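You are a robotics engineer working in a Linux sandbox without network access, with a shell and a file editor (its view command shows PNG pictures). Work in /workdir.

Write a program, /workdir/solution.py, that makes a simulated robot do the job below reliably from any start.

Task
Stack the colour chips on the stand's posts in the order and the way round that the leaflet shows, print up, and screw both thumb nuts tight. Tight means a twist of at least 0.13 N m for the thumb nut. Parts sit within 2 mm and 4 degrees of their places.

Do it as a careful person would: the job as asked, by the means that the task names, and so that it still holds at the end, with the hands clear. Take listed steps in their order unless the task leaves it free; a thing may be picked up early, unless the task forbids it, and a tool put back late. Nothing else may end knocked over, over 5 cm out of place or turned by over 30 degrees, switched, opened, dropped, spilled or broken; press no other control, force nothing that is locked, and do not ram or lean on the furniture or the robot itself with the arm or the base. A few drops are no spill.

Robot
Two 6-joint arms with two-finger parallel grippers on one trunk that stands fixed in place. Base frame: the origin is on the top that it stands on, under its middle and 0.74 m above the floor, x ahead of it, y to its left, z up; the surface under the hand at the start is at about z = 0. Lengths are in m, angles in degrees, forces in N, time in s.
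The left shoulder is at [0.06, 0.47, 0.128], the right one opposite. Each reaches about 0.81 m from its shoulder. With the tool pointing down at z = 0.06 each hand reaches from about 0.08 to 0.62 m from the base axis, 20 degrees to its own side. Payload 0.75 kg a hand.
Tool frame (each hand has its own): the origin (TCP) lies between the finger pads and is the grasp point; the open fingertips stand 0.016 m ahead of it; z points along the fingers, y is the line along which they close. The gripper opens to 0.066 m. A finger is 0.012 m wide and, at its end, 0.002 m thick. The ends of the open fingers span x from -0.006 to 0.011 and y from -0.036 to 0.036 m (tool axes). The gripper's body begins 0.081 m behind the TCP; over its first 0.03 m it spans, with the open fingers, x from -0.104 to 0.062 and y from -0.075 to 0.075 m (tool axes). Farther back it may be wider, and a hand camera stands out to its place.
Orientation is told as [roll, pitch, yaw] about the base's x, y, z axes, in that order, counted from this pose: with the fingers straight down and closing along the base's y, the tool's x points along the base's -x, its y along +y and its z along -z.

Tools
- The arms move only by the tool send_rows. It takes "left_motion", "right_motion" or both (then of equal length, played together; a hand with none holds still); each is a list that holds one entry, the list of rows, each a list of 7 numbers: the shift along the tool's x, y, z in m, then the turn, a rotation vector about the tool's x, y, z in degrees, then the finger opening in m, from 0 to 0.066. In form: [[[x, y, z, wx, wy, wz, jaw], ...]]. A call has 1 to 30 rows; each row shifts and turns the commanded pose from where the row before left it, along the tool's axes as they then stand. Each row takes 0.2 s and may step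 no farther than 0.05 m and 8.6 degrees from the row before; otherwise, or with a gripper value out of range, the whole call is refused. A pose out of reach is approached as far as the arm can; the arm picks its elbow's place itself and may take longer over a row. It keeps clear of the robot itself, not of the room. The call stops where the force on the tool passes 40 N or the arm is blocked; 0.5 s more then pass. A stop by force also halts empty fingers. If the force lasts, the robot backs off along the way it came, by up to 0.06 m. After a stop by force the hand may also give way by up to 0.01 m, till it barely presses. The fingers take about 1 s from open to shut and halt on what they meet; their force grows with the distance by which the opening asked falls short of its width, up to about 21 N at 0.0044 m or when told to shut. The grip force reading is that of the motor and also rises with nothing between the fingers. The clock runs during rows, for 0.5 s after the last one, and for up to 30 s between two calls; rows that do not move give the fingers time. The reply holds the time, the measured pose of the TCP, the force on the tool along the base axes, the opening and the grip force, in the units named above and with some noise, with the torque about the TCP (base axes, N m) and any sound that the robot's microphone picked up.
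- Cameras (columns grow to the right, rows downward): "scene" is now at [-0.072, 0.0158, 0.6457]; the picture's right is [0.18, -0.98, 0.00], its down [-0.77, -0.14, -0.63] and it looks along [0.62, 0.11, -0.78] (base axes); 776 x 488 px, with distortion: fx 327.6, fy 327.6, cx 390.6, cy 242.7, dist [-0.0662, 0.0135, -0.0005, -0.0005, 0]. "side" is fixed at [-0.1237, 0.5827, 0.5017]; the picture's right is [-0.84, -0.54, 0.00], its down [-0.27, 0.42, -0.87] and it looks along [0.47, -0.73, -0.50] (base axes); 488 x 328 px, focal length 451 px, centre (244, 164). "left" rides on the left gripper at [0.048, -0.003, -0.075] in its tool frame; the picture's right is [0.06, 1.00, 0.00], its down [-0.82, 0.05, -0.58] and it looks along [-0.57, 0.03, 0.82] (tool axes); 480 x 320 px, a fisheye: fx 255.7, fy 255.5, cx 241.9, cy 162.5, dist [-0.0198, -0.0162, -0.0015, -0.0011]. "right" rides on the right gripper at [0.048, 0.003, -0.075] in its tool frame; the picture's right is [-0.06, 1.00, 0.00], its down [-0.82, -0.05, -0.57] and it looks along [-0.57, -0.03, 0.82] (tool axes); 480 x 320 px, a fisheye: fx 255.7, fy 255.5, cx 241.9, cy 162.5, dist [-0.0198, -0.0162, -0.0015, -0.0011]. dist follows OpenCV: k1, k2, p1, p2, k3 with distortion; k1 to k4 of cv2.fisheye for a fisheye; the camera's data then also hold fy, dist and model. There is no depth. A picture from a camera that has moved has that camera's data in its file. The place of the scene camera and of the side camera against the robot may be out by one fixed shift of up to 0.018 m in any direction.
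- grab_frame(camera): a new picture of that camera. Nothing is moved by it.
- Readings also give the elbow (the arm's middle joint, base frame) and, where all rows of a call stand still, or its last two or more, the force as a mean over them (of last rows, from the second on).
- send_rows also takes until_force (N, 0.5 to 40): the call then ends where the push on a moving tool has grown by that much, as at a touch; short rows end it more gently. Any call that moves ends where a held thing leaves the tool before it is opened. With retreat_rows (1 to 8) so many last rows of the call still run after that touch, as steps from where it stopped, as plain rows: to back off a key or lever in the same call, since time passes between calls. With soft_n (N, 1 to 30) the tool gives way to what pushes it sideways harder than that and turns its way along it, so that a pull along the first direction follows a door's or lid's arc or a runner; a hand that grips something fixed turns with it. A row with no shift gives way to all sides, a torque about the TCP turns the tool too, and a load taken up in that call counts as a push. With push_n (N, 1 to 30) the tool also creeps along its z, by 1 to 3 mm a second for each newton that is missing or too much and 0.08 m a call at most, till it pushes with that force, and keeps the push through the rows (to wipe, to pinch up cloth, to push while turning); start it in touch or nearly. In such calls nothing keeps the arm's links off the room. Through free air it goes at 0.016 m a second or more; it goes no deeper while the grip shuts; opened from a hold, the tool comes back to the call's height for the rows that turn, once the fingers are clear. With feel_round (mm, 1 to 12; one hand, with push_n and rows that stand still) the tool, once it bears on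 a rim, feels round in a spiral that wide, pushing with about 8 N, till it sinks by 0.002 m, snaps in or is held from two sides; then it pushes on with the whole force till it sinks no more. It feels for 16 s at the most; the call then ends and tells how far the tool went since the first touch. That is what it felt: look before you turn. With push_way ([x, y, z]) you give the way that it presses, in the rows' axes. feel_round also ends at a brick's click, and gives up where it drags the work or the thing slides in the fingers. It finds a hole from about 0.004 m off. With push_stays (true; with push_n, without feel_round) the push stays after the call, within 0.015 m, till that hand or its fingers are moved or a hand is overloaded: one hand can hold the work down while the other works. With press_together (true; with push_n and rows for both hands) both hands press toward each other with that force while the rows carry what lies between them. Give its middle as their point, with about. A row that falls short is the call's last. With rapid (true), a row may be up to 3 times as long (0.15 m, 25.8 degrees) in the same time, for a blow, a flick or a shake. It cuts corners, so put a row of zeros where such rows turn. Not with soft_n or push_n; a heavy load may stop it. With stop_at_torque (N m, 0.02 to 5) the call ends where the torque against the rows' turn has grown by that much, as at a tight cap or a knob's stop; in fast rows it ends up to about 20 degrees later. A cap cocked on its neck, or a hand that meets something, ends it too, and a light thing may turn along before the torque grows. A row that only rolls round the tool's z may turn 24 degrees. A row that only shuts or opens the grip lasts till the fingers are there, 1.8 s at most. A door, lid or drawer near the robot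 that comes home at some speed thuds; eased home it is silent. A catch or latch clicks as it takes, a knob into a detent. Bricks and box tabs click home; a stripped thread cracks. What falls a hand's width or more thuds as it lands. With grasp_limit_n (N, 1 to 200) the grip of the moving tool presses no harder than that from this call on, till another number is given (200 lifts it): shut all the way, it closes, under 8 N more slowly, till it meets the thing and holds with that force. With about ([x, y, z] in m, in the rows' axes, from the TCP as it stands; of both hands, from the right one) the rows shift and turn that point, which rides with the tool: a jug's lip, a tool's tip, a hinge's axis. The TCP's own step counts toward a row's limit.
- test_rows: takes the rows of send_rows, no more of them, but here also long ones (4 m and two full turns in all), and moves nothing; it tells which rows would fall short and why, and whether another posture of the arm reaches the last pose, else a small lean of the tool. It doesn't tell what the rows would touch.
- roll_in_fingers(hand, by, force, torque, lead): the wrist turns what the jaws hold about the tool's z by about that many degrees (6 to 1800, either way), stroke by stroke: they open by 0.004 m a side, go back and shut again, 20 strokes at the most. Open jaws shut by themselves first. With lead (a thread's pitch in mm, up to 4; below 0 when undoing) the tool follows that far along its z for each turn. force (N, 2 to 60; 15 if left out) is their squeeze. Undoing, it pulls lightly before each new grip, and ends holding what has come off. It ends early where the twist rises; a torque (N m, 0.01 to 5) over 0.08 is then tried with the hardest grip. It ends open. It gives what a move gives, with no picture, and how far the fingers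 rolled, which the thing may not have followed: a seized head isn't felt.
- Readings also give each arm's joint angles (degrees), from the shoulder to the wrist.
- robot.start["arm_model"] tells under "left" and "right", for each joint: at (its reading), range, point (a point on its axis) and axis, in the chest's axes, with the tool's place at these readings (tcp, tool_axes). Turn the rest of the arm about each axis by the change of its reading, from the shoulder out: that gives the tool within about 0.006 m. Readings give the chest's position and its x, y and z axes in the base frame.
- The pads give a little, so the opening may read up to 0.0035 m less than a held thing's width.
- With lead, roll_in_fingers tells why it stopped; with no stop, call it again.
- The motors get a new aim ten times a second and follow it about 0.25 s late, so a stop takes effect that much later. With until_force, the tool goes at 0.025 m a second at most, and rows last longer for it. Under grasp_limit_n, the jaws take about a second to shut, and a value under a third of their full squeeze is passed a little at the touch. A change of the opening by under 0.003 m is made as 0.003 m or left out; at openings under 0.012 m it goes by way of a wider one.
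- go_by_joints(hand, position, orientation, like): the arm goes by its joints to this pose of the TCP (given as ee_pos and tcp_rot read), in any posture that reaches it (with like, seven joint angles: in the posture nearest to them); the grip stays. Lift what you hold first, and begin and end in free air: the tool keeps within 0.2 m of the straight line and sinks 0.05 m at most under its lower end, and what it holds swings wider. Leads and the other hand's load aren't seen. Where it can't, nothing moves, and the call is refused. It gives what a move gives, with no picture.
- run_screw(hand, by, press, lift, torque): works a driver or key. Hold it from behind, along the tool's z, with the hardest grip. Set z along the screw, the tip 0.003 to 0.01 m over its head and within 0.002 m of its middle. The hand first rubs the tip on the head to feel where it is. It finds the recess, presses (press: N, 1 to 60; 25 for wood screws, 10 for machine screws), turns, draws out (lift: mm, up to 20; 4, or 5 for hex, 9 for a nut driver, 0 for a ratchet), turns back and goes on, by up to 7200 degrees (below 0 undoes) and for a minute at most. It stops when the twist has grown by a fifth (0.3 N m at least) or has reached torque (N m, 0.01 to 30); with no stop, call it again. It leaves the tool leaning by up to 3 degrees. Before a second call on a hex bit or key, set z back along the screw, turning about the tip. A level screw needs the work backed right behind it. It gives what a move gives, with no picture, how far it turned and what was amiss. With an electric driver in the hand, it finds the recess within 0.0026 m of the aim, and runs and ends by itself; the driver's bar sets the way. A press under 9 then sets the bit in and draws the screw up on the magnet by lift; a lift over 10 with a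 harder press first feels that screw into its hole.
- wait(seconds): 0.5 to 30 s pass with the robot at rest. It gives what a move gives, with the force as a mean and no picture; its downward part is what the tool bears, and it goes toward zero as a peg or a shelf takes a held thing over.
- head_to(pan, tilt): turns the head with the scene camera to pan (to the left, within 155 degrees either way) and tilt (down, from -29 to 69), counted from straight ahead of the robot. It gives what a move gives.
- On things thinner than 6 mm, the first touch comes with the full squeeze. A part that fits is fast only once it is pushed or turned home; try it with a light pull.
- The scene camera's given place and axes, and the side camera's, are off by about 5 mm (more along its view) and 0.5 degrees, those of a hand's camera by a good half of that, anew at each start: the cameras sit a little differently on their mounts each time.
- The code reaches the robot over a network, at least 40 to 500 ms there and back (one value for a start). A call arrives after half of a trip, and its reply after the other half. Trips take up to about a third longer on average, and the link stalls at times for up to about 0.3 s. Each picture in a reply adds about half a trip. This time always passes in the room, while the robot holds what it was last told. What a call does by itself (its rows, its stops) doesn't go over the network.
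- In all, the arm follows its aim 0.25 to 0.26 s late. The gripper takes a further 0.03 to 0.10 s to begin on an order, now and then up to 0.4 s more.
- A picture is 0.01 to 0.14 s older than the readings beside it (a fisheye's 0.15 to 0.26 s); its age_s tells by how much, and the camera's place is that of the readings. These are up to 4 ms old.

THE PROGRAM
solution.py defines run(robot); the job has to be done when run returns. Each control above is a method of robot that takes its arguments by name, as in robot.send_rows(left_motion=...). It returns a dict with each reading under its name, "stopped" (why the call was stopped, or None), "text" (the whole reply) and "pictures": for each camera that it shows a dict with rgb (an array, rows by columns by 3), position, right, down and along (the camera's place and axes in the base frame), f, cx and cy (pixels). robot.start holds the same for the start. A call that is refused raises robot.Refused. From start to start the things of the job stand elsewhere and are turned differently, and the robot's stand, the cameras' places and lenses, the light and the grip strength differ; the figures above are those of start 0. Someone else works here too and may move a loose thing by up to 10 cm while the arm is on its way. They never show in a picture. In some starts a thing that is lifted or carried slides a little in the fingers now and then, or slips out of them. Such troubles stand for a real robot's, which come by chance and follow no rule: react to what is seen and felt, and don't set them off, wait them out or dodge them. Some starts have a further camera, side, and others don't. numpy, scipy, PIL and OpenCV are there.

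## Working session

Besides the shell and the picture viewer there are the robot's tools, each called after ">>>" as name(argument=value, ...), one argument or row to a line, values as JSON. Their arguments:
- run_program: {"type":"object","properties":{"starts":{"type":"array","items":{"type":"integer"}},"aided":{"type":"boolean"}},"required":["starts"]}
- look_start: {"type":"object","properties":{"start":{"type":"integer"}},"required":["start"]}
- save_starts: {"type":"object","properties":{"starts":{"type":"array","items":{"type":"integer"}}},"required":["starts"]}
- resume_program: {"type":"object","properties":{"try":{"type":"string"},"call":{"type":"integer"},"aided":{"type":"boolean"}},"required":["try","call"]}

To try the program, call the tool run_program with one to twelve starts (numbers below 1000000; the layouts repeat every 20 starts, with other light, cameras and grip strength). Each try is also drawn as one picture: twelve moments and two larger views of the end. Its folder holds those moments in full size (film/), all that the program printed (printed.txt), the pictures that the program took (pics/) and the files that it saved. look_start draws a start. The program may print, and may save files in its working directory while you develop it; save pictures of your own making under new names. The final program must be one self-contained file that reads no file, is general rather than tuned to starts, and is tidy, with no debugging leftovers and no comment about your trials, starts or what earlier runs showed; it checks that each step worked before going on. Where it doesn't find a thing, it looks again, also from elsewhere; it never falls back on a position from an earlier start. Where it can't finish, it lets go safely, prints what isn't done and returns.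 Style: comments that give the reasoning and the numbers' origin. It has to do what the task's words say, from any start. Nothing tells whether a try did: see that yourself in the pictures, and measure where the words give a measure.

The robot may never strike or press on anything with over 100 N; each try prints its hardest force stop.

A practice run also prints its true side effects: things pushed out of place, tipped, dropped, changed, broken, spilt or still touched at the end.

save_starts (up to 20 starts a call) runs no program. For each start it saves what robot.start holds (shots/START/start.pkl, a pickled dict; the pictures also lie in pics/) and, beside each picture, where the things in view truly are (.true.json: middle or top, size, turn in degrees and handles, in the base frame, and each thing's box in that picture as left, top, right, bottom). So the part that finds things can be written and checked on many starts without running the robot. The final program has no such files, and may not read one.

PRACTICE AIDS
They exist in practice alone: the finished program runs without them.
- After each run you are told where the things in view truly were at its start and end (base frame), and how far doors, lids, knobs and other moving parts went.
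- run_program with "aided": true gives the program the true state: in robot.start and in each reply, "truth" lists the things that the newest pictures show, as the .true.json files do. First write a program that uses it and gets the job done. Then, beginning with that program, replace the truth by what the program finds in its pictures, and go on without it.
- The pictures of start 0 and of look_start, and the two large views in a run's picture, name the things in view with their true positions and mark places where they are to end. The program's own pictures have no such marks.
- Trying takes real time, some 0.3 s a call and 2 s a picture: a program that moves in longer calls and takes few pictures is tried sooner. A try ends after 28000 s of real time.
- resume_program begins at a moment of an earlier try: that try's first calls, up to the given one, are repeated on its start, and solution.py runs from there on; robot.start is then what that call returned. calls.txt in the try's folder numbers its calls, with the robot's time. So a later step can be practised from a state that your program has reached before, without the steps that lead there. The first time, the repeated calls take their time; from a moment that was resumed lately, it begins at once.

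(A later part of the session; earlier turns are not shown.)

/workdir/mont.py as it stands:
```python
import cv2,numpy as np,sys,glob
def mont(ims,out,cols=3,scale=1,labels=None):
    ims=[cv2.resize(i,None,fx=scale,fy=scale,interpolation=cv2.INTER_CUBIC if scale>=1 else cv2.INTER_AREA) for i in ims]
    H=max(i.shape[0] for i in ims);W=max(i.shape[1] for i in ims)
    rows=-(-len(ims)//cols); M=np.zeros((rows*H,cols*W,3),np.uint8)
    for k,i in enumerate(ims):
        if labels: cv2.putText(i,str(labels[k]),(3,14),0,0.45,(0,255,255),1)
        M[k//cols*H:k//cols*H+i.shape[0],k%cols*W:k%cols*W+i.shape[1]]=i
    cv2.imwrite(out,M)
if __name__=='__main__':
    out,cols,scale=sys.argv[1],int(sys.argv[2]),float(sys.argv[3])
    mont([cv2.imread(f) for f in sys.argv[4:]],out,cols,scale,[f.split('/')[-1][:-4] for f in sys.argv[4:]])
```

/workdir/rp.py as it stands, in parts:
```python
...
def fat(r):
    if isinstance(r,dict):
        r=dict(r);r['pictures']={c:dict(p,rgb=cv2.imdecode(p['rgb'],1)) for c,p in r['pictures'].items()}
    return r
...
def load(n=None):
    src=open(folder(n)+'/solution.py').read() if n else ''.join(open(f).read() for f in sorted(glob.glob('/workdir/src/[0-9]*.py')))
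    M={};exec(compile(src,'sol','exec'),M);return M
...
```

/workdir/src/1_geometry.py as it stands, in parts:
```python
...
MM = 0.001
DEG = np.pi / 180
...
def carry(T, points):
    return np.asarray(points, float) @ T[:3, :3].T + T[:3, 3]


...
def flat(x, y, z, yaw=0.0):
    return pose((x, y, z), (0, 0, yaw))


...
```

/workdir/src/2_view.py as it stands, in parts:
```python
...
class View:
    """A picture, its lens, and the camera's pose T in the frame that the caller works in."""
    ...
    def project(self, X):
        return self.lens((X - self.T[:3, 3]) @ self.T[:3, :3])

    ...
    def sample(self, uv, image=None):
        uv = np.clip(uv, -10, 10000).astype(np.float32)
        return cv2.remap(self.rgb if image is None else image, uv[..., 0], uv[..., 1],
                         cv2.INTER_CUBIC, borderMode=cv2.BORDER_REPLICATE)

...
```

>>> run_program(
  starts=[0,4,6,9,12,17],
  aided=true,
)

```text
start 0: the program ran to its end; ended at 172 s after 91 calls; force stops 0; side effects: chips nut1 is still touched; picture: runs/008_start0/film.png
truly, at the start (base frame, m): black chip middle [0.408, 0.131, 0.018], turned -90.0 degrees; brown chip middle [0.28, -0.167, 0.018], turned -90.0 degrees; red chip middle [0.408, -0.315, 0.018], turned -90.0 degrees; orange chip middle [0.28, 0.057, 0.018], turned -90.0 degrees; yellow chip middle [0.28, -0.315, 0.018], turned -90.0 degrees; green chip middle [0.408, 0.205, 0.018], turned -90.0 degrees; teal chip middle [0.28, 0.131, 0.018], turned -90.0 degrees; blue chip middle [0.408, -0.167, 0.018], turned -90.0 degrees; purple chip middle [0.28, -0.241, 0.018], turned -90.0 degrees; pink chip middle [0.28, 0.205, 0.018], turned -90.0 degrees; cover chip middle [0.408, 0.057, 0.018], turned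 -90.0 degrees; thumb nut middle [0.156, -0.011, 0.007], turned -42.0 degrees; thumb nut middle [0.133, -0.103, 0.007], turned -28.0 degrees; chip stand middle [0.332, -0.055, 0.041], turned -90.0 degrees; kit board middle [0.345, -0.055, 0.008], turned -90.0 degrees; teal t-shirt middle [0.447, 0.468, 0.044], its own corners (two of the hem, then the upper outer ends) [[0.353, 0.46, 0.004], [0.457, 0.487, 0.002], [0.366, 0.339, 0.012], [0.378, 0.528, 0.001]], the middle of its top edge [0.557, 0.436, 0.004], 12% lying open
truly, at the end (base frame, m): black chip middle [0.408, 0.131, 0.018], turned -90.0 degrees; brown chip middle [0.28, -0.167, 0.018], turned -90.0 degrees; red chip middle [0.408, -0.315, 0.018], turned -90.0 degrees; orange chip middle [0.28, 0.057, 0.018], turned -90.0 degrees; yellow chip middle [0.28, -0.315, 0.018], turned -90.0 degrees; green chip middle [0.408, 0.205, 0.018], turned -90.0 degrees; teal chip middle [0.28, 0.131, 0.018], turned -90.0 degrees; blue chip middle [0.408, -0.167, 0.018], turned -90.0 degrees; purple chip middle [0.28, -0.241, 0.018], turned -90.0 degrees; pink chip middle [0.28, 0.205, 0.018], turned -90.0 degrees; cover chip middle [0.408, 0.057, 0.018], turned -90.0 degrees; thumb nut middle [0.304, -0.058, 0.072], turned -43.0 degrees; thumb nut middle [0.133, -0.103, 0.007], turned -28.0 degrees; chip stand middle [0.331, -0.057, 0.041], turned -89.0 degrees; kit board middle [0.345, -0.055, 0.008], turned -90.0 degrees; teal t-shirt middle [0.447, 0.468, 0.044], its own corners (two of the hem, then the upper outer ends) [[0.353, 0.46, 0.004], [0.457, 0.487, 0.002], [0.366, 0.339, 0.012], [0.378, 0.528, 0.001]], the middle of its top edge [0.557, 0.436, 0.004], 12% lying open

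start 4: the program ran to its end; ended at 189 s after 95 calls; force stops 0; side effects: none; picture: runs/008_start4/film.png
truly, at the start (base frame, m): black chip middle [0.408, 0.131, 0.018], turned -90.0 degrees; brown chip middle [0.28, -0.167, 0.018], turned -90.0 degrees; red chip middle [0.408, -0.315, 0.018], turned -90.0 degrees; orange chip middle [0.28, 0.057, 0.018], turned -90.0 degrees; yellow chip middle [0.28, -0.315, 0.018], turned -90.0 degrees; green chip middle [0.408, 0.205, 0.018], turned -90.0 degrees; teal chip middle [0.28, 0.131, 0.018], turned -90.0 degrees; blue chip middle [0.408, -0.167, 0.018], turned -90.0 degrees; purple chip middle [0.28, -0.241, 0.018], turned -90.0 degrees; pink chip middle [0.28, 0.205, 0.018], turned -90.0 degrees; cover chip middle [0.408, 0.057, 0.018], turned -90.0 degrees; thumb nut middle [0.101, -0.1, 0.007], turned -142.0 degrees; thumb nut middle [0.195, -0.267, 0.01], turned -107.0 degrees; chip stand middle [0.332, -0.055, 0.041], turned -90.0 degrees; kit board middle [0.345, -0.055, 0.008], turned -90.0 degrees; colour chip leaflet middle [0.605, 0.007, 0.133], turned -88.0 degrees
truly, at the end (base frame, m): black chip middle [0.408, 0.131, 0.018], turned -90.0 degrees; brown chip middle [0.28, -0.167, 0.018], turned -90.0 degrees; red chip middle [0.408, -0.315, 0.018], turned -90.0 degrees; orange chip middle [0.28, 0.057, 0.018], turned -90.0 degrees; yellow chip middle [0.28, -0.315, 0.018], turned -90.0 degrees; green chip middle [0.408, 0.205, 0.018], turned -90.0 degrees; teal chip middle [0.28, 0.131, 0.018], turned -90.0 degrees; blue chip middle [0.408, -0.167, 0.018], turned -90.0 degrees; purple chip middle [0.28, -0.241, 0.018], turned -90.0 degrees; pink chip middle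 [0.28, 0.205, 0.018], turned -90.0 degrees; cover chip middle [0.408, 0.057, 0.018], turned -90.0 degrees; thumb nut middle [0.308, -0.056, 0.072], turned -149.0 degrees; thumb nut middle [0.195, -0.267, 0.01], turned -107.0 degrees; chip stand middle [0.335, -0.063, 0.041], turned -105.0 degrees; kit board middle [0.345, -0.055, 0.008], turned -90.0 degrees; teal t-shirt middle [0.447, 0.468, 0.044], its own corners (two of the hem, then the upper outer ends) [[0.353, 0.459, 0.004], [0.457, 0.487, 0.002], [0.366, 0.339, 0.012], [0.378, 0.527, 0.001]], the middle of its top edge [0.557, 0.435, 0.004], 12% lying open

start 6: the program ran to its end; ended at 158 s after 91 calls; force stops 0; side effects: chips nut2 is still touched; picture: runs/008_start6/film.png
truly, at the start (base frame, m): black chip middle [0.408, 0.031, 0.018], turned -90.0 degrees; brown chip middle [0.28, -0.267, 0.018], turned -90.0 degrees; red chip middle [0.408, -0.415, 0.018], turned -90.0 degrees; orange chip middle [0.28, -0.043, 0.018], turned -90.0 degrees; yellow chip middle [0.28, -0.415, 0.018], turned -90.0 degrees; green chip middle [0.408, 0.105, 0.018], turned -90.0 degrees; teal chip middle [0.28, 0.031, 0.018], turned -90.0 degrees; blue chip middle [0.408, -0.267, 0.018], turned -90.0 degrees; purple chip middle [0.28, -0.341, 0.018], turned -90.0 degrees; pink chip middle [0.28, 0.105, 0.018], turned -90.0 degrees; cover chip middle [0.408, -0.043, 0.018], turned -90.0 degrees; thumb nut middle [0.16, -0.249, 0.007], turned -60.0 degrees; thumb nut middle [0.213, -0.176, 0.015], turned 58.0 degrees; chip stand middle [0.332, -0.155, 0.041], turned -90.0 degrees; kit board middle [0.345, -0.155, 0.008], turned -90.0 degrees; colour chip leaflet middle [0.621,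 -0.146, 0.133], turned -90.0 degrees
truly, at the end (base frame, m): black chip middle [0.408, 0.031, 0.018], turned -90.0 degrees; brown chip middle [0.28, -0.267, 0.018], turned -90.0 degrees; red chip middle [0.408, -0.415, 0.018], turned -90.0 degrees; orange chip middle [0.28, -0.043, 0.018], turned -90.0 degrees; yellow chip middle [0.28, -0.415, 0.018], turned -90.0 degrees; green chip middle [0.408, 0.105, 0.018], turned -90.0 degrees; teal chip middle [0.28, 0.031, 0.018], turned -90.0 degrees; blue chip middle [0.408, -0.267, 0.018], turned -90.0 degrees; purple chip middle [0.28, -0.341, 0.018], turned -90.0 degrees; pink chip middle [0.28, 0.105, 0.018], turned -90.0 degrees; cover chip middle [0.408, -0.043, 0.018], turned -90.0 degrees; thumb nut middle [0.16, -0.249, 0.007], turned -60.0 degrees; thumb nut middle [0.305, -0.167, 0.072], turned 44.0 degrees; chip stand middle [0.332, -0.173, 0.041], turned -103.0 degrees; kit board middle [0.345, -0.155, 0.008], turned -90.0 degrees; teal t-shirt middle [0.447, 0.368, 0.044], its own corners (two of the hem, then the upper outer ends) [[0.353, 0.359, 0.004], [0.457, 0.387, 0.002], [0.366, 0.239, 0.012], [0.378, 0.427, 0.001]], the middle of its top edge [0.557, 0.335, 0.004], 12% lying open

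start 9: the program ran to its end; ended at 174 s after 81 calls; force stops 0; side effects: none; picture: runs/008_start9/film.png
truly, at the start (base frame, m): black chip middle [0.408, 0.131, 0.018], turned -90.0 degrees; brown chip middle [0.28, -0.167, 0.018], turned -90.0 degrees; red chip middle [0.408, -0.315, 0.018], turned -90.0 degrees; orange chip middle [0.28, 0.057, 0.018], turned -90.0 degrees; yellow chip middle [0.28, -0.315, 0.018], turned -90.0 degrees; green chip middle [0.408, 0.205, 0.018], turned -90.0 degrees; teal chip middle [0.28, 0.131, 0.018], turned -90.0 degrees; blue chip middle [0.408, -0.167, 0.018], turned -90.0 degrees; purple chip middle [0.28, -0.241, 0.018], turned -90.0 degrees; pink chip middle [0.28, 0.205, 0.018], turned -90.0 degrees; cover chip middle [0.408, 0.057, 0.018], turned -90.0 degrees; thumb nut middle [0.142, -0.004, 0.007], turned 116.0 degrees; thumb nut middle [0.152, -0.158, 0.007], turned -43.0 degrees; chip stand middle [0.332, -0.055, 0.041], turned -90.0 degrees; kit board middle [0.345, -0.055, 0.008], turned -90.0 degrees; colour chip leaflet middle [0.609, -0.078, 0.133], turned -93.0 degrees
truly, at the end (base frame, m): black chip middle [0.408, 0.131, 0.018], turned -90.0 degrees; brown chip middle [0.28, -0.167, 0.018], turned -90.0 degrees; red chip middle [0.408, -0.315, 0.018], turned -90.0 degrees; orange chip middle [0.28, 0.057, 0.018], turned -90.0 degrees; yellow chip middle [0.28, -0.315, 0.018], turned -90.0 degrees; green chip middle [0.408, 0.205, 0.018], turned -90.0 degrees; teal chip middle [0.28, 0.131, 0.018], turned -90.0 degrees; blue chip middle [0.408, -0.167, 0.018], turned -90.0 degrees; purple chip middle [0.28, -0.241, 0.018], turned -90.0 degrees; pink chip middle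 [0.28, 0.205, 0.018], turned -90.0 degrees; cover chip middle [0.408, 0.057, 0.018], turned -90.0 degrees; thumb nut middle [0.142, -0.004, 0.007], turned 116.0 degrees; thumb nut middle [0.302, 0.019, 0.021], turned -92.0 degrees; chip stand middle [0.326, -0.051, 0.041], turned -89.0 degrees; kit board middle [0.345, -0.055, 0.008], turned -90.0 degrees; teal t-shirt middle [0.447, 0.468, 0.044], its own corners (two of the hem, then the upper outer ends) [[0.353, 0.46, 0.004], [0.457, 0.487, 0.002], [0.366, 0.339, 0.012], [0.378, 0.528, 0.001]], the middle of its top edge [0.557, 0.436, 0.004], 12% lying open

start 12: the program ran to its end; ended at 163 s after 88 calls; force stops 0; side effects: none; picture: runs/008_start12/film.png
truly, at the start (base frame, m): black chip middle [0.408, 0.031, 0.018], turned -90.0 degrees; brown chip middle [0.28, -0.267, 0.018], turned -90.0 degrees; red chip middle [0.408, -0.415, 0.018], turned -90.0 degrees; orange chip middle [0.28, -0.043, 0.018], turned -90.0 degrees; yellow chip middle [0.28, -0.415, 0.018], turned -90.0 degrees; green chip middle [0.408, 0.105, 0.018], turned -90.0 degrees; teal chip middle [0.28, 0.031, 0.018], turned -90.0 degrees; blue chip middle [0.408, -0.267, 0.018], turned -90.0 degrees; purple chip middle [0.28, -0.341, 0.018], turned -90.0 degrees; pink chip middle [0.28, 0.105, 0.018], turned -90.0 degrees; cover chip middle [0.408, -0.043, 0.018], turned -90.0 degrees; thumb nut middle [0.12, -0.132, 0.007], turned -122.0 degrees; thumb nut middle [0.174, -0.139, 0.007], turned 133.0 degrees; chip stand middle [0.332, -0.155, 0.041], turned -90.0 degrees; kit board middle [0.345, -0.155, 0.008], turned -90.0 degrees; colour chip leaflet middle [0.613, -0.15, 0.133], turned -91.0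 degrees
truly, at the end (base frame, m): black chip middle [0.409, 0.031, 0.018], turned -90.0 degrees; brown chip middle [0.281, -0.267, 0.018], turned -90.0 degrees; red chip middle [0.408, -0.415, 0.018], turned -90.0 degrees; orange chip middle [0.281, -0.043, 0.018], turned -90.0 degrees; yellow chip middle [0.28, -0.415, 0.018], turned -90.0 degrees; green chip middle [0.409, 0.105, 0.018], turned -90.0 degrees; teal chip middle [0.281, 0.031, 0.018], turned -90.0 degrees; blue chip middle [0.409, -0.267, 0.018], turned -90.0 degrees; purple chip middle [0.281, -0.341, 0.018], turned -90.0 degrees; pink chip middle [0.281, 0.105, 0.018], turned -90.0 degrees; cover chip middle [0.409, -0.043, 0.018], turned -90.0 degrees; thumb nut middle [0.12, -0.132, 0.007], turned -122.0 degrees; thumb nut middle [0.309, -0.167, 0.072], turned 140.0 degrees; chip stand middle [0.336, -0.164, 0.041], turned -84.0 degrees; kit board middle [0.346, -0.155, 0.008], turned -90.0 degrees; teal t-shirt middle [0.447, 0.368, 0.044], its own corners (two of the hem, then the upper outer ends) [[0.353, 0.359, 0.004], [0.457, 0.387, 0.002], [0.366, 0.239, 0.012], [0.378, 0.427, 0.001]], the middle of its top edge [0.557, 0.335, 0.004], 12% lying open

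start 17: the program ran to its end; ended at 153 s after 90 calls; force stops 0; side effects: none; picture: runs/008_start17/film.png
truly, at the start (base frame, m): black chip middle [0.408, 0.131, 0.018], turned -90.0 degrees; brown chip middle [0.28, -0.167, 0.018], turned -90.0 degrees; red chip middle [0.408, -0.315, 0.018], turned -90.0 degrees; orange chip middle [0.28, 0.057, 0.018], turned -90.0 degrees; yellow chip middle [0.28, -0.315, 0.018], turned -90.0 degrees; green chip middle [0.408, 0.205, 0.018], turned -90.0 degrees; teal chip middle [0.28, 0.131, 0.018], turned -90.0 degrees; blue chip middle [0.408, -0.167, 0.018], turned -90.0 degrees; purple chip middle [0.28, -0.241, 0.018], turned -90.0 degrees; pink chip middle [0.28, 0.205, 0.018], turned -90.0 degrees; cover chip middle [0.408, 0.057, 0.018], turned -90.0 degrees; thumb nut middle [0.206, -0.047, 0.015], turned -61.0 degrees; thumb nut middle [0.093, -0.152, 0.007], turned 111.0 degrees; chip stand middle [0.332, -0.055, 0.041], turned -90.0 degrees; kit board middle [0.345, -0.055, 0.008], turned -90.0 degrees; colour chip leaflet middle [0.618, -0.01, 0.133], turned -90.0 degrees
truly, at the end (base frame, m): black chip middle [0.408, 0.131, 0.018], turned -90.0 degrees; brown chip middle [0.28, -0.167, 0.018], turned -90.0 degrees; red chip middle [0.408, -0.315, 0.018], turned -90.0 degrees; orange chip middle [0.28, 0.057, 0.018], turned -90.0 degrees; yellow chip middle [0.28, -0.315, 0.018], turned -90.0 degrees; green chip middle [0.408, 0.205, 0.018], turned -90.0 degrees; teal chip middle [0.28, 0.131, 0.018], turned -90.0 degrees; blue chip middle [0.408, -0.167, 0.018], turned -90.0 degrees; purple chip middle [0.28, -0.241, 0.018], turned -90.0 degrees; pink chip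 middle [0.28, 0.205, 0.018], turned -90.0 degrees; cover chip middle [0.408, 0.057, 0.018], turned -90.0 degrees; thumb nut middle [0.309, -0.059, 0.072], turned -87.0 degrees; thumb nut middle [0.093, -0.152, 0.007], turned 111.0 degrees; chip stand middle [0.335, -0.065, 0.041], turned -102.0 degrees; kit board middle [0.345, -0.055, 0.008], turned -90.0 degrees; teal t-shirt middle [0.447, 0.468, 0.044], its own corners (two of the hem, then the upper outer ends) [[0.353, 0.459, 0.004], [0.457, 0.487, 0.002], [0.366, 0.339, 0.012], [0.378, 0.527, 0.001]], the middle of its top edge [0.557, 0.435, 0.004], 12% lying open
```

```bash
cd /workdir; ls -l --time-style=full-iso runs/008*/printed.txt runs/008*/solution.py | cut -c30-; grep -v '^$' runs/008_start0/printed.txt | tail -n +30 | grep -v '^   look' | sed 's/thumb nut/n/g' | cut -c1-200
```

```text
7 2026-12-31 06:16:56.482022278 +0000 runs/008_start0/printed.txt
7 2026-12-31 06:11:44.355542426 +0000 runs/008_start0/solution.py
5 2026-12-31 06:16:55.106022228 +0000 runs/008_start12/printed.txt
7 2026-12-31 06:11:53.494498332 +0000 runs/008_start12/solution.py
2 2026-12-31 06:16:18.442020888 +0000 runs/008_start17/printed.txt
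7 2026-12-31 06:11:44.710354605 +0000 runs/008_start17/solution.py
6 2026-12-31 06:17:30.766023531 +0000 runs/008_start4/printed.txt
7 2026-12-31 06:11:53.696408879 +0000 runs/008_start4/solution.py
3 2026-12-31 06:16:39.462021656 +0000 runs/008_start6/printed.txt
7 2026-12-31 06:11:44.108792901 +0000 runs/008_start6/solution.py
2 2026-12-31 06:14:50.690017681 +0000 runs/008_start9/printed.txt
7 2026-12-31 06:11:44.038024325 +0000 runs/008_start9/solution.py
fwd 98 t 57.8 lead [-0.07  1.52 -0.49 -0.15 -0.3   0.33] M [0.17, 0.05, 0.02] F [-5.6, -9.3, 11.6] op 0.0247 tool [ 0.24 -2.49 16.02] None None None
back 98 t 61.9 lead [ 0.01  0.66 -0.52  0.17  0.32 -0.36] M [0.2, -0.13, 0.02] F [-3.9, -5.5, 0.1] op 0.0376 tool [ 1.93 -2.76  8.58] None None None
low 98 t 61.9 lead [ 0.01  0.66 -0.52  0.17  0.32 -0.36] M [0.2, -0.13, 0.02] F [-3.9, -5.5, 0.1] op 0.0376 tool [ 1.93 -2.76  8.58] None None None
       [('n', [-40.0, 0.0, 78.0], -143.0, 0), ('n', [-212.0, -48.0, 7.0], -28.0, 0), ('chip stand', [-13.0, 0.0, 41.0], -90.0, 0)]
fwd 408 t 66.4 lead [-0.14  0.55 -0.47 -0.17  0.43  0.46] M [0.25, 0.03, 0.0] F [-5.1, -6.4, 0.5] op 0.0245 tool [ 1.02 -0.33  7.89] None None None
back 408 t 70.6 lead [ 0.06  0.55 -0.59  0.23  0.59 -0.23] M [-0.16, 0.17, -0.03] F [3.2, 4.0, 1.3] op 0.0383 tool [ 3.28 -2.32  7.29] None None None
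       [('n', [-40.0, 0.0, 77.0], -86.0, 0), ('n', [-212.0, -48.0, 7.0], -28.0, 0), ('chip stand', [-13.0, 0.0, 41.0], -90.0, 0)]
fwd 718 t 75.2 lead [-0.19  0.39 -0.43 -0.16  0.55  0.61] M [0.27, -0.01, 0.0] F [-5.1, -4.9, -0.1] op 0.0245 tool [0.89 0.54 6.99] None None None
back 718 t 79.3 lead [ 0.17  0.47 -0.62  0.01  0.34 -0.36] M [0.06, 0.01, -0.05] F [-3.1, -2.7, -1.3] op 0.0383 tool [ 2.99 -3.13  6.77] None None None
       [('n', [-41.0, 0.0, 76.0], -26.0, 0), ('n', [-212.0, -48.0, 7.0], -28.0, 0), ('chip stand', [-14.0, 0.0, 41.0], -90.0, 0)]
fwd 1028 t 84.3 lead [-0.15  0.34 -0.5  -0.15  0.36  0.55] M [0.04, 0.05, 0.03] F [1.1, 2.2, 0.7] op 0.0245 tool [ 0.73 -0.37  6.07] None None None
back 1028 t 88.4 lead [ 0.1   0.48 -0.77  0.02  0.49 -0.13] M [0.19, -0.05, 0.0] F [-3.2, -4.2, -1.7] op 0.0374 tool [ 2.43 -2.69  5.97] None None None
       [('n', [-41.0, 0.0, 75.0], 34.0, 0), ('n', [-212.0, -48.0, 7.0], -28.0, 0), ('chip stand', [-14.0, 0.0, 41.0], -90.0, 0)]
fwd 1338 t 93.0 lead [-0.15  0.33 -0.57 -0.12  0.34  0.54] M [0.21, -0.01, 0.03] F [-1.9, -2.9, 0.0] op 0.0247 tool [ 0.47 -0.73  5.67] None None None
back 1338 t 97.2 lead [-0.03  0.36 -0.63  0.14  0.28 -0.38] M [0.23, -0.04, 0.0] F [-4.8, -6.8, -0.9] op 0.0376 tool [ 1.66 -2.4   5.67] None None None
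       [('n', [-41.0, -1.0, 74.0], 92.0, 0), ('n', [-212.0, -48.0, 7.0], -28.0, 0), ('chip stand', [-14.0, -1.0, 41.0], -90.0, 0)]
fwd 1648 t 102.0 lead [-0.17  0.31 -0.57 -0.16  0.45  0.42] M [-0.09, 0.12, 0.05] F [0.1, 1.5, 0.2] op 0.0248 tool [ 0.38 -0.03  5.46] None None None
back 1648 t 106.1 lead [ 0.05  0.26 -0.52  0.11  0.4  -0.3 ] M [0.14, -0.07, -0.03] F [0.7, 0.3, -0.1] op 0.038 tool [ 2.66 -1.64  5.35] None None None
       [('n', [-41.0, -1.0, 74.0], 144.0, 0), ('n', [-212.0, -48.0, 7.0], -28.0, 0), ('chip stand', [-14.0, -1.0, 41.0], -90.0, 0)]
fwd 1958 t 110.8 lead [-0.22  0.28 -0.64 -0.07  0.59  0.26] M [-0.05, 0.3, 0.04] F [1.0, 3.4, 0.8] op 0.0245 tool [0.46 0.62 4.87] None None None
back 1958 t 115.0 lead [ 0.06  0.28 -0.63  0.1   0.28  0.02] M [0.22, -0.04, -0.01] F [-1.8, -1.7, -1.5] op 0.0383 tool [ 2.42 -1.97  4.95] None None None
       [('n', [-41.0, -1.0, 73.0], -167.0, 0), ('n', [-212.0, -48.0, 7.0], -28.0, 0), ('chip stand', [-14.0, -1.0, 41.0], -90.0, 0)]
fwd 2016 t 117.5 lead [-0.14  0.32 -0.76  0.19  0.53  0.29] M [0.28, 0.03, 0.03] F [-1.3, -1.7, -0.4] op 0.0245 tool [ 1.02 -0.99  4.57] None None None
back 2016 t 119.5 lead [ 0.08  0.35 -0.72  0.1   0.3  -0.16] M [-0.03, -0.03, -0.02] F [-1.6, -2.8, -0.3] op 0.0383 tool [ 2.22 -2.29  4.96] None None None
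       [('n', [-41.0, -1.0, 73.0], 137.0, 0), ('n', [-212.0, -48.0, 7.0], -28.0, 0), ('chip stand', [-14.0, -1.0, 41.0], -90.0, 0)]
slow 2031 t 122.2 lead [-0.14  0.33 -0.71  0.02  0.6   0.53] M [0.21, -0.03, 0.07] F [0.2, 0.8, -0.8] op 0.0243 tool [ 0.98 -0.24  4.92] None None None
slow 2046 t 124.2 lead [-0.14  0.32 -0.69  0.08  0.53  0.41] M [0.33, -0.07, 0.07] F [-4.5, -4.1, 0.7] op 0.0243 tool [ 1.01 -0.46  4.92] None None None
slow 2061 t 126.2 lead [-0.13  0.28 -0.63  0.08  0.38  0.51] M [0.34, -0.11, 0.04] F [-2.7, -4.9, -0.1] op 0.0243 tool [ 0.94 -0.76  4.91] None None None
slow 2076 t 128.1 lead [-0.15  0.25 -0.59  0.12  0.32  0.57] M [-0.2, 0.07, 0.06] F [3.0, 6.0, 2.5] op 0.0243 tool [ 0.78 -0.75  4.81] None None None
slow 2091 t 130.0 lead [-0.14  0.27 -0.65  0.06  0.35  0.59] M [0.02, -0.06, 0.07] F [-0.6, 0.2, 1.1] op 0.0243 tool [ 0.62 -0.81  4.71] None None None
slow 2106 t 132.0 lead [-0.14  0.28 -0.67  0.05  0.31  0.49] M [-0.08, 0.06, 0.07] F [-0.6, 0.6, 0.6] op 0.0243 tool [ 0.47 -0.96  4.7 ] None None None
slow 2121 t 133.9 lead [-0.15  0.26 -0.66  0.02  0.27  0.39] M [-0.1, 0.09, 0.04] F [0.5, 1.2, 0.5] op 0.0243 tool [ 0.24 -0.91  4.6 ] None None None
slow 2136 t 135.9 lead [-0.08  0.28 -0.72 -0.14  0.29  0.6 ] M [-0.14, 0.04, 0.04] F [0.0, 1.3, 1.0] op 0.0243 tool [ 0.13 -1.04  4.5 ] None None None
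slow 2151 t 137.8 lead [-0.12  0.25 -0.69 -0.13  0.25  0.37] M [-0.18, 0.13, 0.09] F [0.8, 1.1, 1.3] op 0.0243 tool [-0.08 -0.88  4.4 ] None None None
slow 2166 t 139.9 lead [-0.1   0.25 -0.68 -0.24  0.25  0.53] M [-0.11, 0.1, 0.07] F [-1.6, -0.1, 0.7] op 0.0243 tool [-0.26 -0.71  4.4 ] None None None
slow 2181 t 141.8 lead [-0.15  0.33 -0.79 -0.2   0.35  1.08] M [-0.07, 0.13, 0.14] F [-1.6, -0.5, 0.4] op 0.0243 tool [-0.53 -0.65  4.5 ] None None None
slow 2196 t 143.8 lead [-0.21  0.29 -0.73 -0.11  0.31  1.6 ] M [-0.12, 0.07, 0.25] F [-0.8, 0.1, 0.0] op 0.0243 tool [-0.59 -0.41  4.5 ] None None None
slow 2200 t 145.1 lead [-0.2   0.3  -0.74 -0.13  0.32  1.52] M [-0.1, 0.07, 0.24] F [-0.7, 0.6, 0.0] op 0.0243 tool [-0.57 -0.4   4.5 ] None None None
       [('n', [-41.0, -1.0, 72.0], -44.0, 0), ('n', [-212.0, -48.0, 7.0], -28.0, 0), ('chip stand', [-14.0, -1.0, 41.0], -90.0, 0)]
slow 2204 t 146.9 lead [-0.17  0.33 -0.8  -0.16  0.49  1.95] M [0.21, -0.09, 0.23] F [-4.4, -4.3, 0.6] op 0.0245 tool [-0.64 -0.06  4.35] None None None
       [('n', [-41.0, -1.0, 72.0], -45.0, 0), ('n', [-212.0, -48.0, 7.0], -28.0, 0), ('chip stand', [-14.0, -1.0, 41.0], -90.0, 0)]
slow 2208 t 148.6 lead [-0.23  0.3  -0.76 -0.21  0.27  2.21] M [-0.03, 0.02, 0.37] F [-0.6, -1.1, 1.3] op 0.0247 tool [-1.62 -0.17  4.32] None None None
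       [('n', [-41.0, -1.0, 72.0], -45.0, 0), ('n', [-212.0, -48.0, 7.0], -28.0, 0), ('chip stand', [-14.0, -1.0, 41.0], -90.0, 0)]
slow 2212 t 150.4 lead [-0.23  0.33 -0.8  -0.3   0.2   2.34] M [0.1, -0.07, 0.33] F [-1.8, -1.4, 0.6] op 0.0247 tool [-2.26 -0.37  4.4 ] None None None
       [('n', [-41.0, -1.0, 72.0], -45.0, 0), ('n', [-212.0, -48.0, 7.0], -28.0, 0), ('chip stand', [-14.0, -1.0, 41.0], -90.0, 0)]
slow 2216 t 152.1 lead [-0.42  0.25 -0.71 -0.18 -0.05  1.11] M [-0.05, 0.14, 0.12] F [-0.9, 0.7, 1.5] op 0.0247 tool [-3.62 -0.07  4.33] None None None
       [('n', [-41.0, -1.0, 72.0], -45.0, 0), ('n', [-212.0, -48.0, 7.0], -28.0, 0), ('chip stand', [-14.0, -1.0, 41.0], -90.0, 0)]
slow 2231 t 154.5 lead [-0.83  0.31 -0.76 -0.27 -0.19  1.02] M [-0.17, 0.18, 0.15] F [-3.0, -1.1, 2.3] op 0.0234 tool [-7.06  1.18  4.64] None None None
slow 2246 t 156.4 lead [-1.14  0.28 -0.71 -0.55  0.02  0.77] M [-0.06, 0.06, 0.11] F [-7.0, -3.8, -0.2] op 0.0211 tool [-9.48  3.78  4.67] None None None
slow 2261 t 158.4 lead [-1.82  0.3  -0.68 -0.86  0.46  1.56] M [-0.05, -0.06, 0.23] F [-6.3, -1.9, -0.8] op 0.0146 tool [-14.44   8.56   4.93] None None None
slow 2265 t 159.7 lead [-1.79  0.28 -0.52 -0.92  0.44  0.81] M [-0.25, 0.09, 0.06] F [-3.5, 3.2, -0.1] op 0.0122 tool [-13.98   9.12   5.54] None None None
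       [('n', [-40.0, -2.0, 73.0], -45.0, 1), ('n', [-212.0, -48.0, 7.0], -28.0, 0), ('chip stand', [-13.0, -1.0, 42.0], -90.0, 1)]
slow 2280 t 162.4 lead [0. 0. 0. 0. 0. 0.] M [0.21, -0.05, -0.01] F [-2.6, -6.0, -1.5] op 0.0 tool [-16.28  11.78   6.72] stopped in row 6 (right hand): the held thing left the tool; the commanded pos
slow 2295 t 164.3 lead [-0.16  0.02 -0.04 -0.02  0.08  0.04] M [0.2, 0.0, -0.02] F [-2.3, -3.7, -0.3] op 0.0 tool [-17.46  12.55   6.72] None None None
slow 2310 t 166.3 lead [-0.24  0.01  0.06 -0.13  0.07  0.29] M [0.12, 0.05, -0.02] F [-1.8, -0.8, -0.8] op 0.0 tool [-18.15  13.41   7.14] None None None
slow 2325 t 168.2 lead [-0.28 -0.    0.11 -0.09  0.26  0.34] M [-0.1, 0.15, 0.02] F [2.8, 5.0, 2.4] op 0.0 tool [-17.94  14.27   7.25] None None None
slow 2340 t 170.2 lead [-0.15  0.08 -0.07 -0.09  0.37  0.27] M [-0.03, 0.17, -0.01] F [2.5, 6.4, 1.8] op 0.0 tool [-17.13  13.33   7.05] None None None
Traceback (most recent call last):
  File "solution.py", line 737, in run
    try: _run(r)
         ~~~~^^^
  File "solution.py", line 712, in run
    R.go(at_height(R.tool, .13), jaw=.05, step=.01); look()
    ~~~~^^^^^^^^^^^^^^^^^^^^^^^^^^^^^^^^^^^^^^^^^^^
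  File "solution.py", line 610, in go
    path = self.path_through(goals, step)
  File "solution.py", line 604, in path_through
    raise Trouble("out of the %s hand's reach" % self.hand)
<run_path>.Trouble: out of the right hand's reach
cpu 4
```

```bash
cd /workdir
python3 - <<'E'
import re
for s in (4,6,12,17):
    print('==',s); L=[l for l in open(f'runs/008_start{s}/printed.txt') if l.strip()]
    out=[];on=False
    for l in L:
        if l.startswith('nut') or l.startswith('held'): print(l.strip())
        m=re.match(r'(slow|fwd) (\d+) .*lead \[(.*?)\] M \[(.*?)\].*op (\S+) tool \[(.*?)\]',l)
        if m and (int(m[2])>2130 or int(m[2])<150):
            on=True;out.append('\n%s lead %s Mz %s op %s tool %s'%(m[2],m[3].split()[-1],m[4].split()[-1],m[5],' '.join(m[6].split())))
        elif m: on=False
        if on and l.startswith('       ['):
            t=eval(l); out.append(' '+str([(x[1][2],x[2]) for x in t if x[1][2]>30]))
    print(''.join(out))
E
grep -v '^$' runs/008_start9/printed.txt | sed -n 19,42p | sed 's/thumb nut/n/g' | cut -c1-200
```

```text
== 4
held0 [ -2.71   0.   -11.63  -0.11   0.55   0.  ]
held [ -2.12   0.07 -12.31  -0.11   0.55   0.  ] 0.9583333333333334
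nut [ 1.53  3.3  10.56]
nut [ 1.28  0.13 -3.31] [-5.9, -13.2, 8.2]

98 lead 0.63 Mz 0.04 op 0.0245 tool 0.37 -1.01 15.71 [(78.0, 128.0), (41.0, -90.0)]
2136 lead 0.3 Mz 0.0 op 0.0223 tool 0.84 -2.03 2.01
2151 lead 0.52 Mz 0.03 op 0.0223 tool 0.27 -1.87 1.82
2166 lead 0.5 Mz 0.03 op 0.0223 tool -0.31 -1.69 1.73
2181 lead 0.34 Mz 0.02 op 0.0223 tool -0.79 -1.4 1.52
2196 lead 0.53 Mz 0.03 op 0.0223 tool -0.97 -0.97 1.43
2211 lead 0.94 Mz 0.11 op 0.0223 tool -1.23 -0.43 1.32
2226 lead 1.46 Mz 0.18 op 0.0223 tool -1.58 -0.09 1.2
2230 lead 1.72 Mz 0.24 op 0.0223 tool -1.59 0.13 1.21 [(72.0, -134.0), (41.0, -91.0)]
2234 lead 2.27 Mz 0.38 op 0.0227 tool -2.28 0.34 0.85 [(72.0, -135.0), (41.0, -91.0)]
2238 lead 2.48 Mz 0.37 op 0.0227 tool -1.34 0.68 0.91 [(72.0, -137.0), (41.0, -93.0)]
2242 lead 2.62 Mz 0.37 op 0.0227 tool -1.89 1.41 0.79 [(72.0, -138.0), (41.0, -94.0)]
2246 lead 2.14 Mz 0.33 op 0.023 tool -2.68 0.75 0.78 [(72.0, -138.0), (41.0, -94.0)]
2250 lead 1.48 Mz 0.26 op 0.023 tool -3.22 0.99 0.77 [(72.0, -138.0), (41.0, -94.0)]
2254 lead 1.52 Mz 0.21 op 0.0227 tool -3.15 0.88 0.85 [(72.0, -138.0), (41.0, -94.0)]
2258 lead 0.77 Mz 0.14 op 0.0223 tool -3.55 1.03 0.6 [(72.0, -138.0), (41.0, -94.0)]
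2273 lead 2.32 Mz 0.33 op 0.0223 tool -0.28 0.73 0.57
2277 lead 1.7 Mz 0.25 op 0.0223 tool 0.89 -0.06 0.25 [(72.0, -149.0), (41.0, -105.0)] [(72.0, -149.0), (41.0, -105.0)] [(72.0, -149.0), (41.0, -105.0)]
== 6
held0 [ -0.86   0.   -10.68   0.21  -0.1   -0.42]
held [-1.13  0.08 -9.94  0.21 -0.1  -0.42] 0.9583333333333334
nut [ 0.79  0.92 11.5 ]
nut [-0.22  0.32 -3.64] [-6.5, -9.2, 13.5]

112 lead -0.02 Mz 0.02 op 0.0246 tool -0.18 -0.82 11.42 [(78.0, -57.0), (41.0, -90.0)]
2136 lead 0.38 Mz 0.05 op 0.0226 tool -0.45 1.35 -0.01
2151 lead 0.02 Mz 0.01 op 0.0226 tool -1.1 2.55 -0.
2166 lead 0.47 Mz 0.12 op 0.0226 tool -1.52 2.77 -0.11
2181 lead 0.84 Mz 0.12 op 0.0226 tool -1.9 3.33 -0.31
2196 lead 0.9 Mz 0.09 op 0.0219 tool -3.15 4.52 -0.32
2211 lead 1.81 Mz 0.3 op 0.0219 tool -3.04 5.48 -0.02
2215 lead 1.89 Mz 0.28 op 0.0221 tool -2.03 5.21 -0.21 [(73.0, 52.0), (41.0, -95.0)]
2219 lead 1.66 Mz 0.31 op 0.0221 tool 0.24 4.04 -0.61 [(73.0, 48.0), (41.0, -99.0)]
2223 lead 1.71 Mz 0.19 op 0.0221 tool 1.43 3.34 -0.69 [(72.0, 44.0), (41.0, -103.0)]
2227 lead 1.77 Mz 0.29 op 0.0221 tool 1.95 3.46 -0.62 [(72.0, 41.0), (41.0, -106.0)]
2231 lead 1.58 Mz 0.31 op 0.0221 tool 2.38 3.26 -0.68 [(72.0, 37.0), (41.0, -109.0)]
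2235 lead 1.44 Mz 0.26 op 0.0222 tool 1.74 4. -0.91 [(72.0, 37.0), (41.0, -110.0)]
2239 lead 0.61 Mz 0.17 op 0.0219 tool 0.27 4.51 -0.98 [(73.0, 38.0), (41.0, -109.0)]
2254 lead 1.05 Mz 0.17 op 0.0208 tool -2.23 6.62 -0.74
2269 lead 0.75 Mz 0.1 op 0.0175 tool -3.32 7.69 -0.84
2284 lead 0. Mz -0.06 op 0.0 tool -4.23 12.32 2.31
2299 lead 0.38 Mz 0.01 op 0.0 tool -4.66 13.65 2.42
2314 lead 0.87 Mz 0.07 op 0.0 tool -3.56 15.35 2.95
2329 lead 0.78 Mz 0.13 op 0.0 tool -1.92 16.41 3.87
2344 lead 0.72 Mz 0.13 op 0.0 tool 0.24 16.63 4.29
== 12
held0 [  0.13   0.   -11.91  -0.07   0.08  -0.28]
held [ -0.84  -0.08 -10.94  -0.07   0.08  -0.28] 0.8333333333333334
nut [-0.09 -0.1  12.25]
nut [-1.25  0.12 -2.6 ] [-3.1, -3.5, 14.3]

110 lead 0.53 Mz 0.06 op 0.0243 tool 0.7 0.09 14.92 [(78.0, 25.0), (41.0, -90.0)]
2136 lead 0.51 Mz -0.01 op 0.02 tool -9.29 6.73 2.
2151 lead 0.61 Mz 0.02 op 0.02 tool -11.4 8.22 2.03
2166 lead 0.92 Mz 0.17 op 0.02 tool -13.19 10.01 1.63
2181 lead 1.08 Mz 0.13 op 0.02 tool -14.87 11.41 1.94
2196 lead 0.69 Mz 0.04 op 0.0197 tool -14.19 10.6 2.04
2211 lead 0.4 Mz 0.03 op 0.0194 tool -12.47 9.54 2.11
2226 lead 0.13 Mz 0.02 op 0.0194 tool -10.47 9.34 2.14
2241 lead 0.49 Mz -0.06 op 0.0194 tool -6.49 6.64 2.01
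2256 lead 1.46 Mz 0.11 op 0.0192 tool -3.21 4.38 1.82
2260 lead 1.75 Mz 0.16 op 0.0192 tool -2.8 4.7 1.84 [(72.0, 143.0), (41.0, -86.0)]
2264 lead 1.64 Mz 0.17 op 0.0192 tool -2.28 4.37 1.59 [(72.0, 138.0), (41.0, -86.0)]
2268 lead 0. Mz 0.03 op 0.0 tool -7.71 8.6 3.44 [(72.0, 140.0), (41.0, -85.0)]
2283 lead 0.47 Mz 0.1 op 0.0 tool -8.35 9.95 3.59
2298 lead 0.57 Mz 0.07 op 0.0 tool -8.93 11.36 3.8
2313 lead 0.33 Mz 0.1 op 0.0 tool -9.26 11.7 3.83
2328 lead 0.35 Mz 0.06 op 0.0 tool -8.44 10.31 3.66 [(72.0, 140.0), (41.0, -84.0)] [(72.0, 140.0), (41.0, -84.0)]
== 17
held0 [ -1.8    0.   -11.75  -0.09   0.16  -0.24]
held [ -2.24  -0.06 -11.04  -0.09   0.16  -0.24] 0.6956521739130435
nut [ 2.28  0.04 11.12]
nut [ 0.21  0.14 -3.14] [-5.4, -8.2, 8.2]

101 lead 0.55 Mz 0.05 op 0.0243 tool 0.05 -3.32 14.75 [(78.0, -175.0), (41.0, -90.0)]
2136 lead 0.45 Mz 0.09 op 0.0228 tool 0.47 -1.89 1.53
2151 lead 0.66 Mz 0.08 op 0.0226 tool 0.03 -1.41 1.12
2166 lead 0.4 Mz -0.01 op 0.0226 tool -0.34 -1.28 1.
2181 lead 0.75 Mz 0.03 op 0.0226 tool -0.68 -1.02 0.88
2196 lead 0.58 Mz 0.03 op 0.0226 tool -0.9 -0.72 0.77
2211 lead 1.2 Mz 0.15 op 0.0224 tool -0.88 -0.49 0.88
2215 lead 1.48 Mz 0.16 op 0.0224 tool -0.99 -0.35 0.78 [(72.0, -64.0), (41.0, -89.0)]
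2219 lead 1.94 Mz 0.19 op 0.0224 tool -1.32 0.08 0.51 [(72.0, -68.0), (41.0, -89.0)]
2223 lead 1.6 Mz 0.16 op 0.0224 tool -1.31 0.21 0.63 [(72.0, -72.0), (41.0, -89.0)]
2227 lead 2.41 Mz 0.36 op 0.0224 tool -1.21 0.38 0.67 [(72.0, -74.0), (41.0, -89.0)]
2231 lead 2.46 Mz 0.32 op 0.0224 tool -0.73 0.17 0.73 [(72.0, -77.0), (41.0, -92.0)]
2235 lead 1.92 Mz 0.29 op 0.0224 tool -1.01 0.46 0.54 [(72.0, -81.0), (41.0, -96.0)]
2239 lead 1.87 Mz 0.29 op 0.0226 tool -0.75 0.1 0.69 [(72.0, -84.0), (41.0, -99.0)]
2243 lead 2.18 Mz 0.33 op 0.0226 tool -0.58 0.4 0.33 [(72.0, -87.0), (41.0, -102.0)] [(72.0, -87.0), (41.0, -102.0)] [(72.0, -87.0), (41.0, -102.0)]
   look 24 True 0.96 st 0.00 [-0.03 -0.07  0.04 -0.   -0.    0.01] tool [-190.78 -101.11   18.92    0.53   -0.51    0.37] stand [-12.76   0.07  -0.01]
       [('n', [-203.0, 51.0, 7.0], 116.0, 0), ('n', [-193.0, -100.0, 7.0], -44.0, 0), ('chip stand', [-13.0, 0.0, 41.0], -90.0, 0)]
held0 [ -2.36   0.   -11.7   -0.56   0.54  -0.37]
held [-4.42  0.11 -9.58 -0.56  0.54 -0.37] 0.782608695652174
   look 28 True 0.96 st 0.95 [-0.26  0.55  0.85  0.04 -0.05 -0.25] tool [-35.29   2.07 101.38   1.05  -0.69  -0.21] stand [-12.74  -0.01  -0.01]
       [('n', [-203.0, 51.0, 7.0], 116.0, 0), ('n', [-37.0, 2.0, 89.0], -45.0, 1), ('chip stand', [-13.0, 0.0, 41.0], -90.0, 0)]
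nut [ 0.24  2.51 10.75]
False
   look 31 True 0.95 st 0.94 [-0.06 -0.01  0.2  -0.03 -0.01 -0.01] tool [-35.07   2.13  93.36   0.2   -0.2   -0.13] stand [-12.74  -0.04  -0.03]
       [('n', [-203.0, 51.0, 7.0], 116.0, 0), ('n', [-37.0, 2.0, 81.0], -45.0, 0), ('chip stand', [-13.0, 0.0, 41.0], -90.0, 0)]
nut [0.32 2.33 2.76] [-4.4, -5.6, 14.1]
fwd 102 t 58.4 lead [ 0.41  0.72  0.53  0.45 -0.1   0.03] M [0.14, -0.06, 0.07] F [-3.5, -6.7, 6.6] op 0.0245 tool [10.23 -0.13 14.99] None None None
back 102 t 62.6 lead [ 0.06  0.17  0.27  0.4   0.14 -0.27] M [-0.16, 0.14, 0.01] F [1.2, 2.9, 2.2] op 0.0384 tool [6.89 0.2  9.1 ] None None None
low 102 t 62.6 lead [ 0.06  0.17  0.27  0.4   0.14 -0.27] M [-0.16, 0.14, 0.01] F [1.2, 2.9, 2.2] op 0.0384 tool [6.89 0.2  9.1 ] None None None
   look 34 True 0.93 st 0.84 [-0.23  0.35 -0.25 -0.01 -0.12 -0.01] tool [ -33.42    1.05   82.82   -1.02   -1.23 -152.81] stand [-12.99   0.13  -0.16]
       [('n', [-203.0, 51.0, 7.0], 116.0, 0), ('n', [-44.0, 71.0, 21.0], -92.0, 90), ('chip stand', [-13.0, 0.0, 41.0], -90.0, 0)]
fwd 412 t 67.5 lead [-0.86  0.46 -0.03 -0.17 -0.89  0.34] M [-0.04, 0.13, 0.03] F [-8.2, -9.3, 7.1] op 0.0 tool [-3.75  1.14  9.88] None None None
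back 412 t 72.2 lead [ 0.15  0.27 -0.06  0.19  0.03 -0.23] M [0.15, 0.06, -0.03] F [-4.9, -7.5, -0.5] op 0.0381 tool [ 5.99 -1.38  7.99] None None None
   look 37 True 0.71 st 0.14 [-0.06  0.11  0.27  0.02  0.02 -0.02] tool [ -34.27   -0.55   82.15   -1.51   -1.46 -152.93] stand [-12.99   0.13  -0.16]
       [('n', [-203.0, 51.0, 7.0], 116.0, 0), ('n', [-43.0, 75.0, 21.0], -92.0, 90), ('chip stand', [-7.0, 12.0, 41.0], -96.0, 0)]
fwd 722 t 77.2 lead [-0.08  0.18  0.07  0.28 -0.12  0.11] M [0.22, -0.11, -0.01] F [-6.2, -10.6, -1.5] op 0.0 tool [ 4.6  -0.21  8.18] None None None
back 722 t 81.8 lead [-0.06  0.1   0.14  0.29  0.17 -0.16] M [0.0, -0.09, -0.02] F [-0.8, -1.9, 1.1] op 0.0381 tool [5.36 0.62 7.84] None None None
   look 40 True 0.72 st 0.16 [-0.02  0.01 -0.14  0.02 -0.01  0.01] tool [ -35.09    1.23   81.69   -1.3    -1.39 -152.68] stand [-12.99   0.13  -0.16]
       [('n', [-203.0, 51.0, 7.0], 116.0, 0), ('n', [-43.0, 75.0, 21.0], -92.0, 90), ('chip stand', [-7.0, 12.0, 41.0], -96.0, 0)]
```

```bash
cd /workdir; python3 - <<'E'
import re,numpy as np
for s in (0,4,6,12,17):
    L=[l for l in open(f'runs/008_start{s}/printed.txt') if l.strip()];D=[];o=[]
    for l in L:
        m=re.match(r'(slow|fwd|back) (\d+) .*lead \[(.*?)\] M \[(.*?)\].*op (\S+) tool \[(.*?)\]',l)
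        if m:
            D.append((float(m[3].split()[-1]),float(m[4].split()[-1])))
            t=[float(x) for x in m[6].split()]
            if m[1]=='fwd': o.append('%.1f:%.1f(%.0f,%.0f)'%(t[2]+74-16-(71.1-int(m[2])/360),float(m[5])*1000,t[0],t[1]))
    D=np.array(D);p=np.polyfit(*D.T,1);print(s,p,np.std(D[:,1]-np.polyval(p,D[:,0])),' '.join(o))
E
```

```text
0 [ 0.13998654 -0.00938296] 0.03292507833922579 3.2:24.7(0,-2) -4.1:24.5(1,-0) -4.1:24.5(1,1) -4.2:24.5(1,-0) -3.7:24.7(0,-1) -3.1:24.8(0,-0) -2.8:24.5(0,1) -2.9:24.5(1,-1)
4 [ 0.14720703 -0.01026699] 0.03160337967351962 2.9:24.5(0,-1) -5.9:22.3(-0,6) -6.1:22.3(0,1) -6.7:22.0(0,1) -6.9:22.0(1,1) -6.5:22.3(0,1) -5.3:22.7(0,2) -5.3:22.7(4,-1)
6 [0.14015255 0.01496424] 0.04217496860330838 -1.4:24.6(-0,-1) -8.9:21.7(1,1) -9.2:21.6(0,1) -9.2:21.7(0,0) -8.8:22.1(1,0) -8.6:22.3(1,1) -9.0:21.6(1,4) -7.0:22.1(5,0)
12 [0.09965809 0.00265765] 0.04478502357938396 2.1:24.3(1,0) -6.9:22.7(0,0) -7.5:23.0(-0,-0) -7.4:22.7(-0,-0) -7.3:22.4(0,-0) -6.7:22.4(0,1) -6.0:22.7(1,2) -5.2:23.5(2,3)
17 [ 0.13769904 -0.02495875] 0.03806519178515332 1.9:24.3(0,-3) -6.2:22.4(0,1) -7.3:22.3(-0,-0) -7.9:22.1(1,-0) -8.3:21.9(0,1) -7.7:22.1(1,1) -7.5:22.4(1,0) -6.3:23.0(2,-0)
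```

```bash
cd /workdir
python3 - <<'E'
from rp import *
from mont import mont
import json
M=load();globals().update(M)
ims=[]
for s in (0,4,6,9,12,17):
    D=pickle.load(open(f'runs/008_start{s}/log.pkl','rb'))
    r=fat([c for c in D['calls'] if c[0]=='grab_frame'][0][2]);v=View(r['pictures']['scene'])
    t=[t for t in r['truth']+D['start']['truth'] if 'leaflet' in t['name']]
    print(s,t[0] if t else None,v.T[:3,3],v.focal)
    c=t[0]['centre'] if t else (.61,-.05,.133);yaw=(t[0]['yaw']+90 if t else 0)*DEG
    a,b=np.meshgrid(np.arange(230,-230,-.7)*MM,np.arange(170,-170,-.7)*MM)
    lean=62*DEG
    X=carry(flat(*c,yaw),np.stack([b*np.cos(lean)-.025,a,b*np.sin(lean)],-1))
    ims.append(np.clip(v.sample(v.project(X)),0,255).astype(np.uint8)[...,::-1].copy())
mont(ims[:4],'v/a.png',2,1)
E
```

```text
0 None [-0.06 -0.01  0.66] [327.6 327.6]
4 {'name': 'colour chip leaflet', 'centre': [0.605, 0.007, 0.133], 'size': [0.42, 0.193, 0.265], 'yaw': -88.0, 'tilt': 0, 'foot_top_z': [0.0, 0.265]} [-0.06 -0.01  0.66] [344.9 344.9]
6 {'name': 'colour chip leaflet', 'centre': [0.621, -0.146, 0.133], 'size': [0.42, 0.193, 0.265], 'yaw': -90.0, 'tilt': 0, 'foot_top_z': [0.0, 0.265]} [-0.06 -0.01  0.66] [374.2 374.2]
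9 {'name': 'colour chip leaflet', 'centre': [0.609, -0.078, 0.133], 'size': [0.42, 0.193, 0.265], 'yaw': -93.0, 'tilt': 0, 'foot_top_z': [0.0, 0.265]} [-0.06 -0.01  0.66] [410.3 410.3]
12 {'name': 'colour chip leaflet', 'centre': [0.613, -0.15, 0.133], 'size': [0.42, 0.193, 0.265], 'yaw': -91.0, 'tilt': 0, 'foot_top_z': [0.0, 0.265]} [-0.06 -0.01  0.66] [398.8 398.8]
17 {'name': 'colour chip leaflet', 'centre': [0.618, -0.01, 0.133], 'size': [0.42, 0.193, 0.265], 'yaw': -90.0, 'tilt': 0, 'foot_top_z': [0.0, 0.265]} [-0.06 -0.01  0.66] [368.4 368.3]
```

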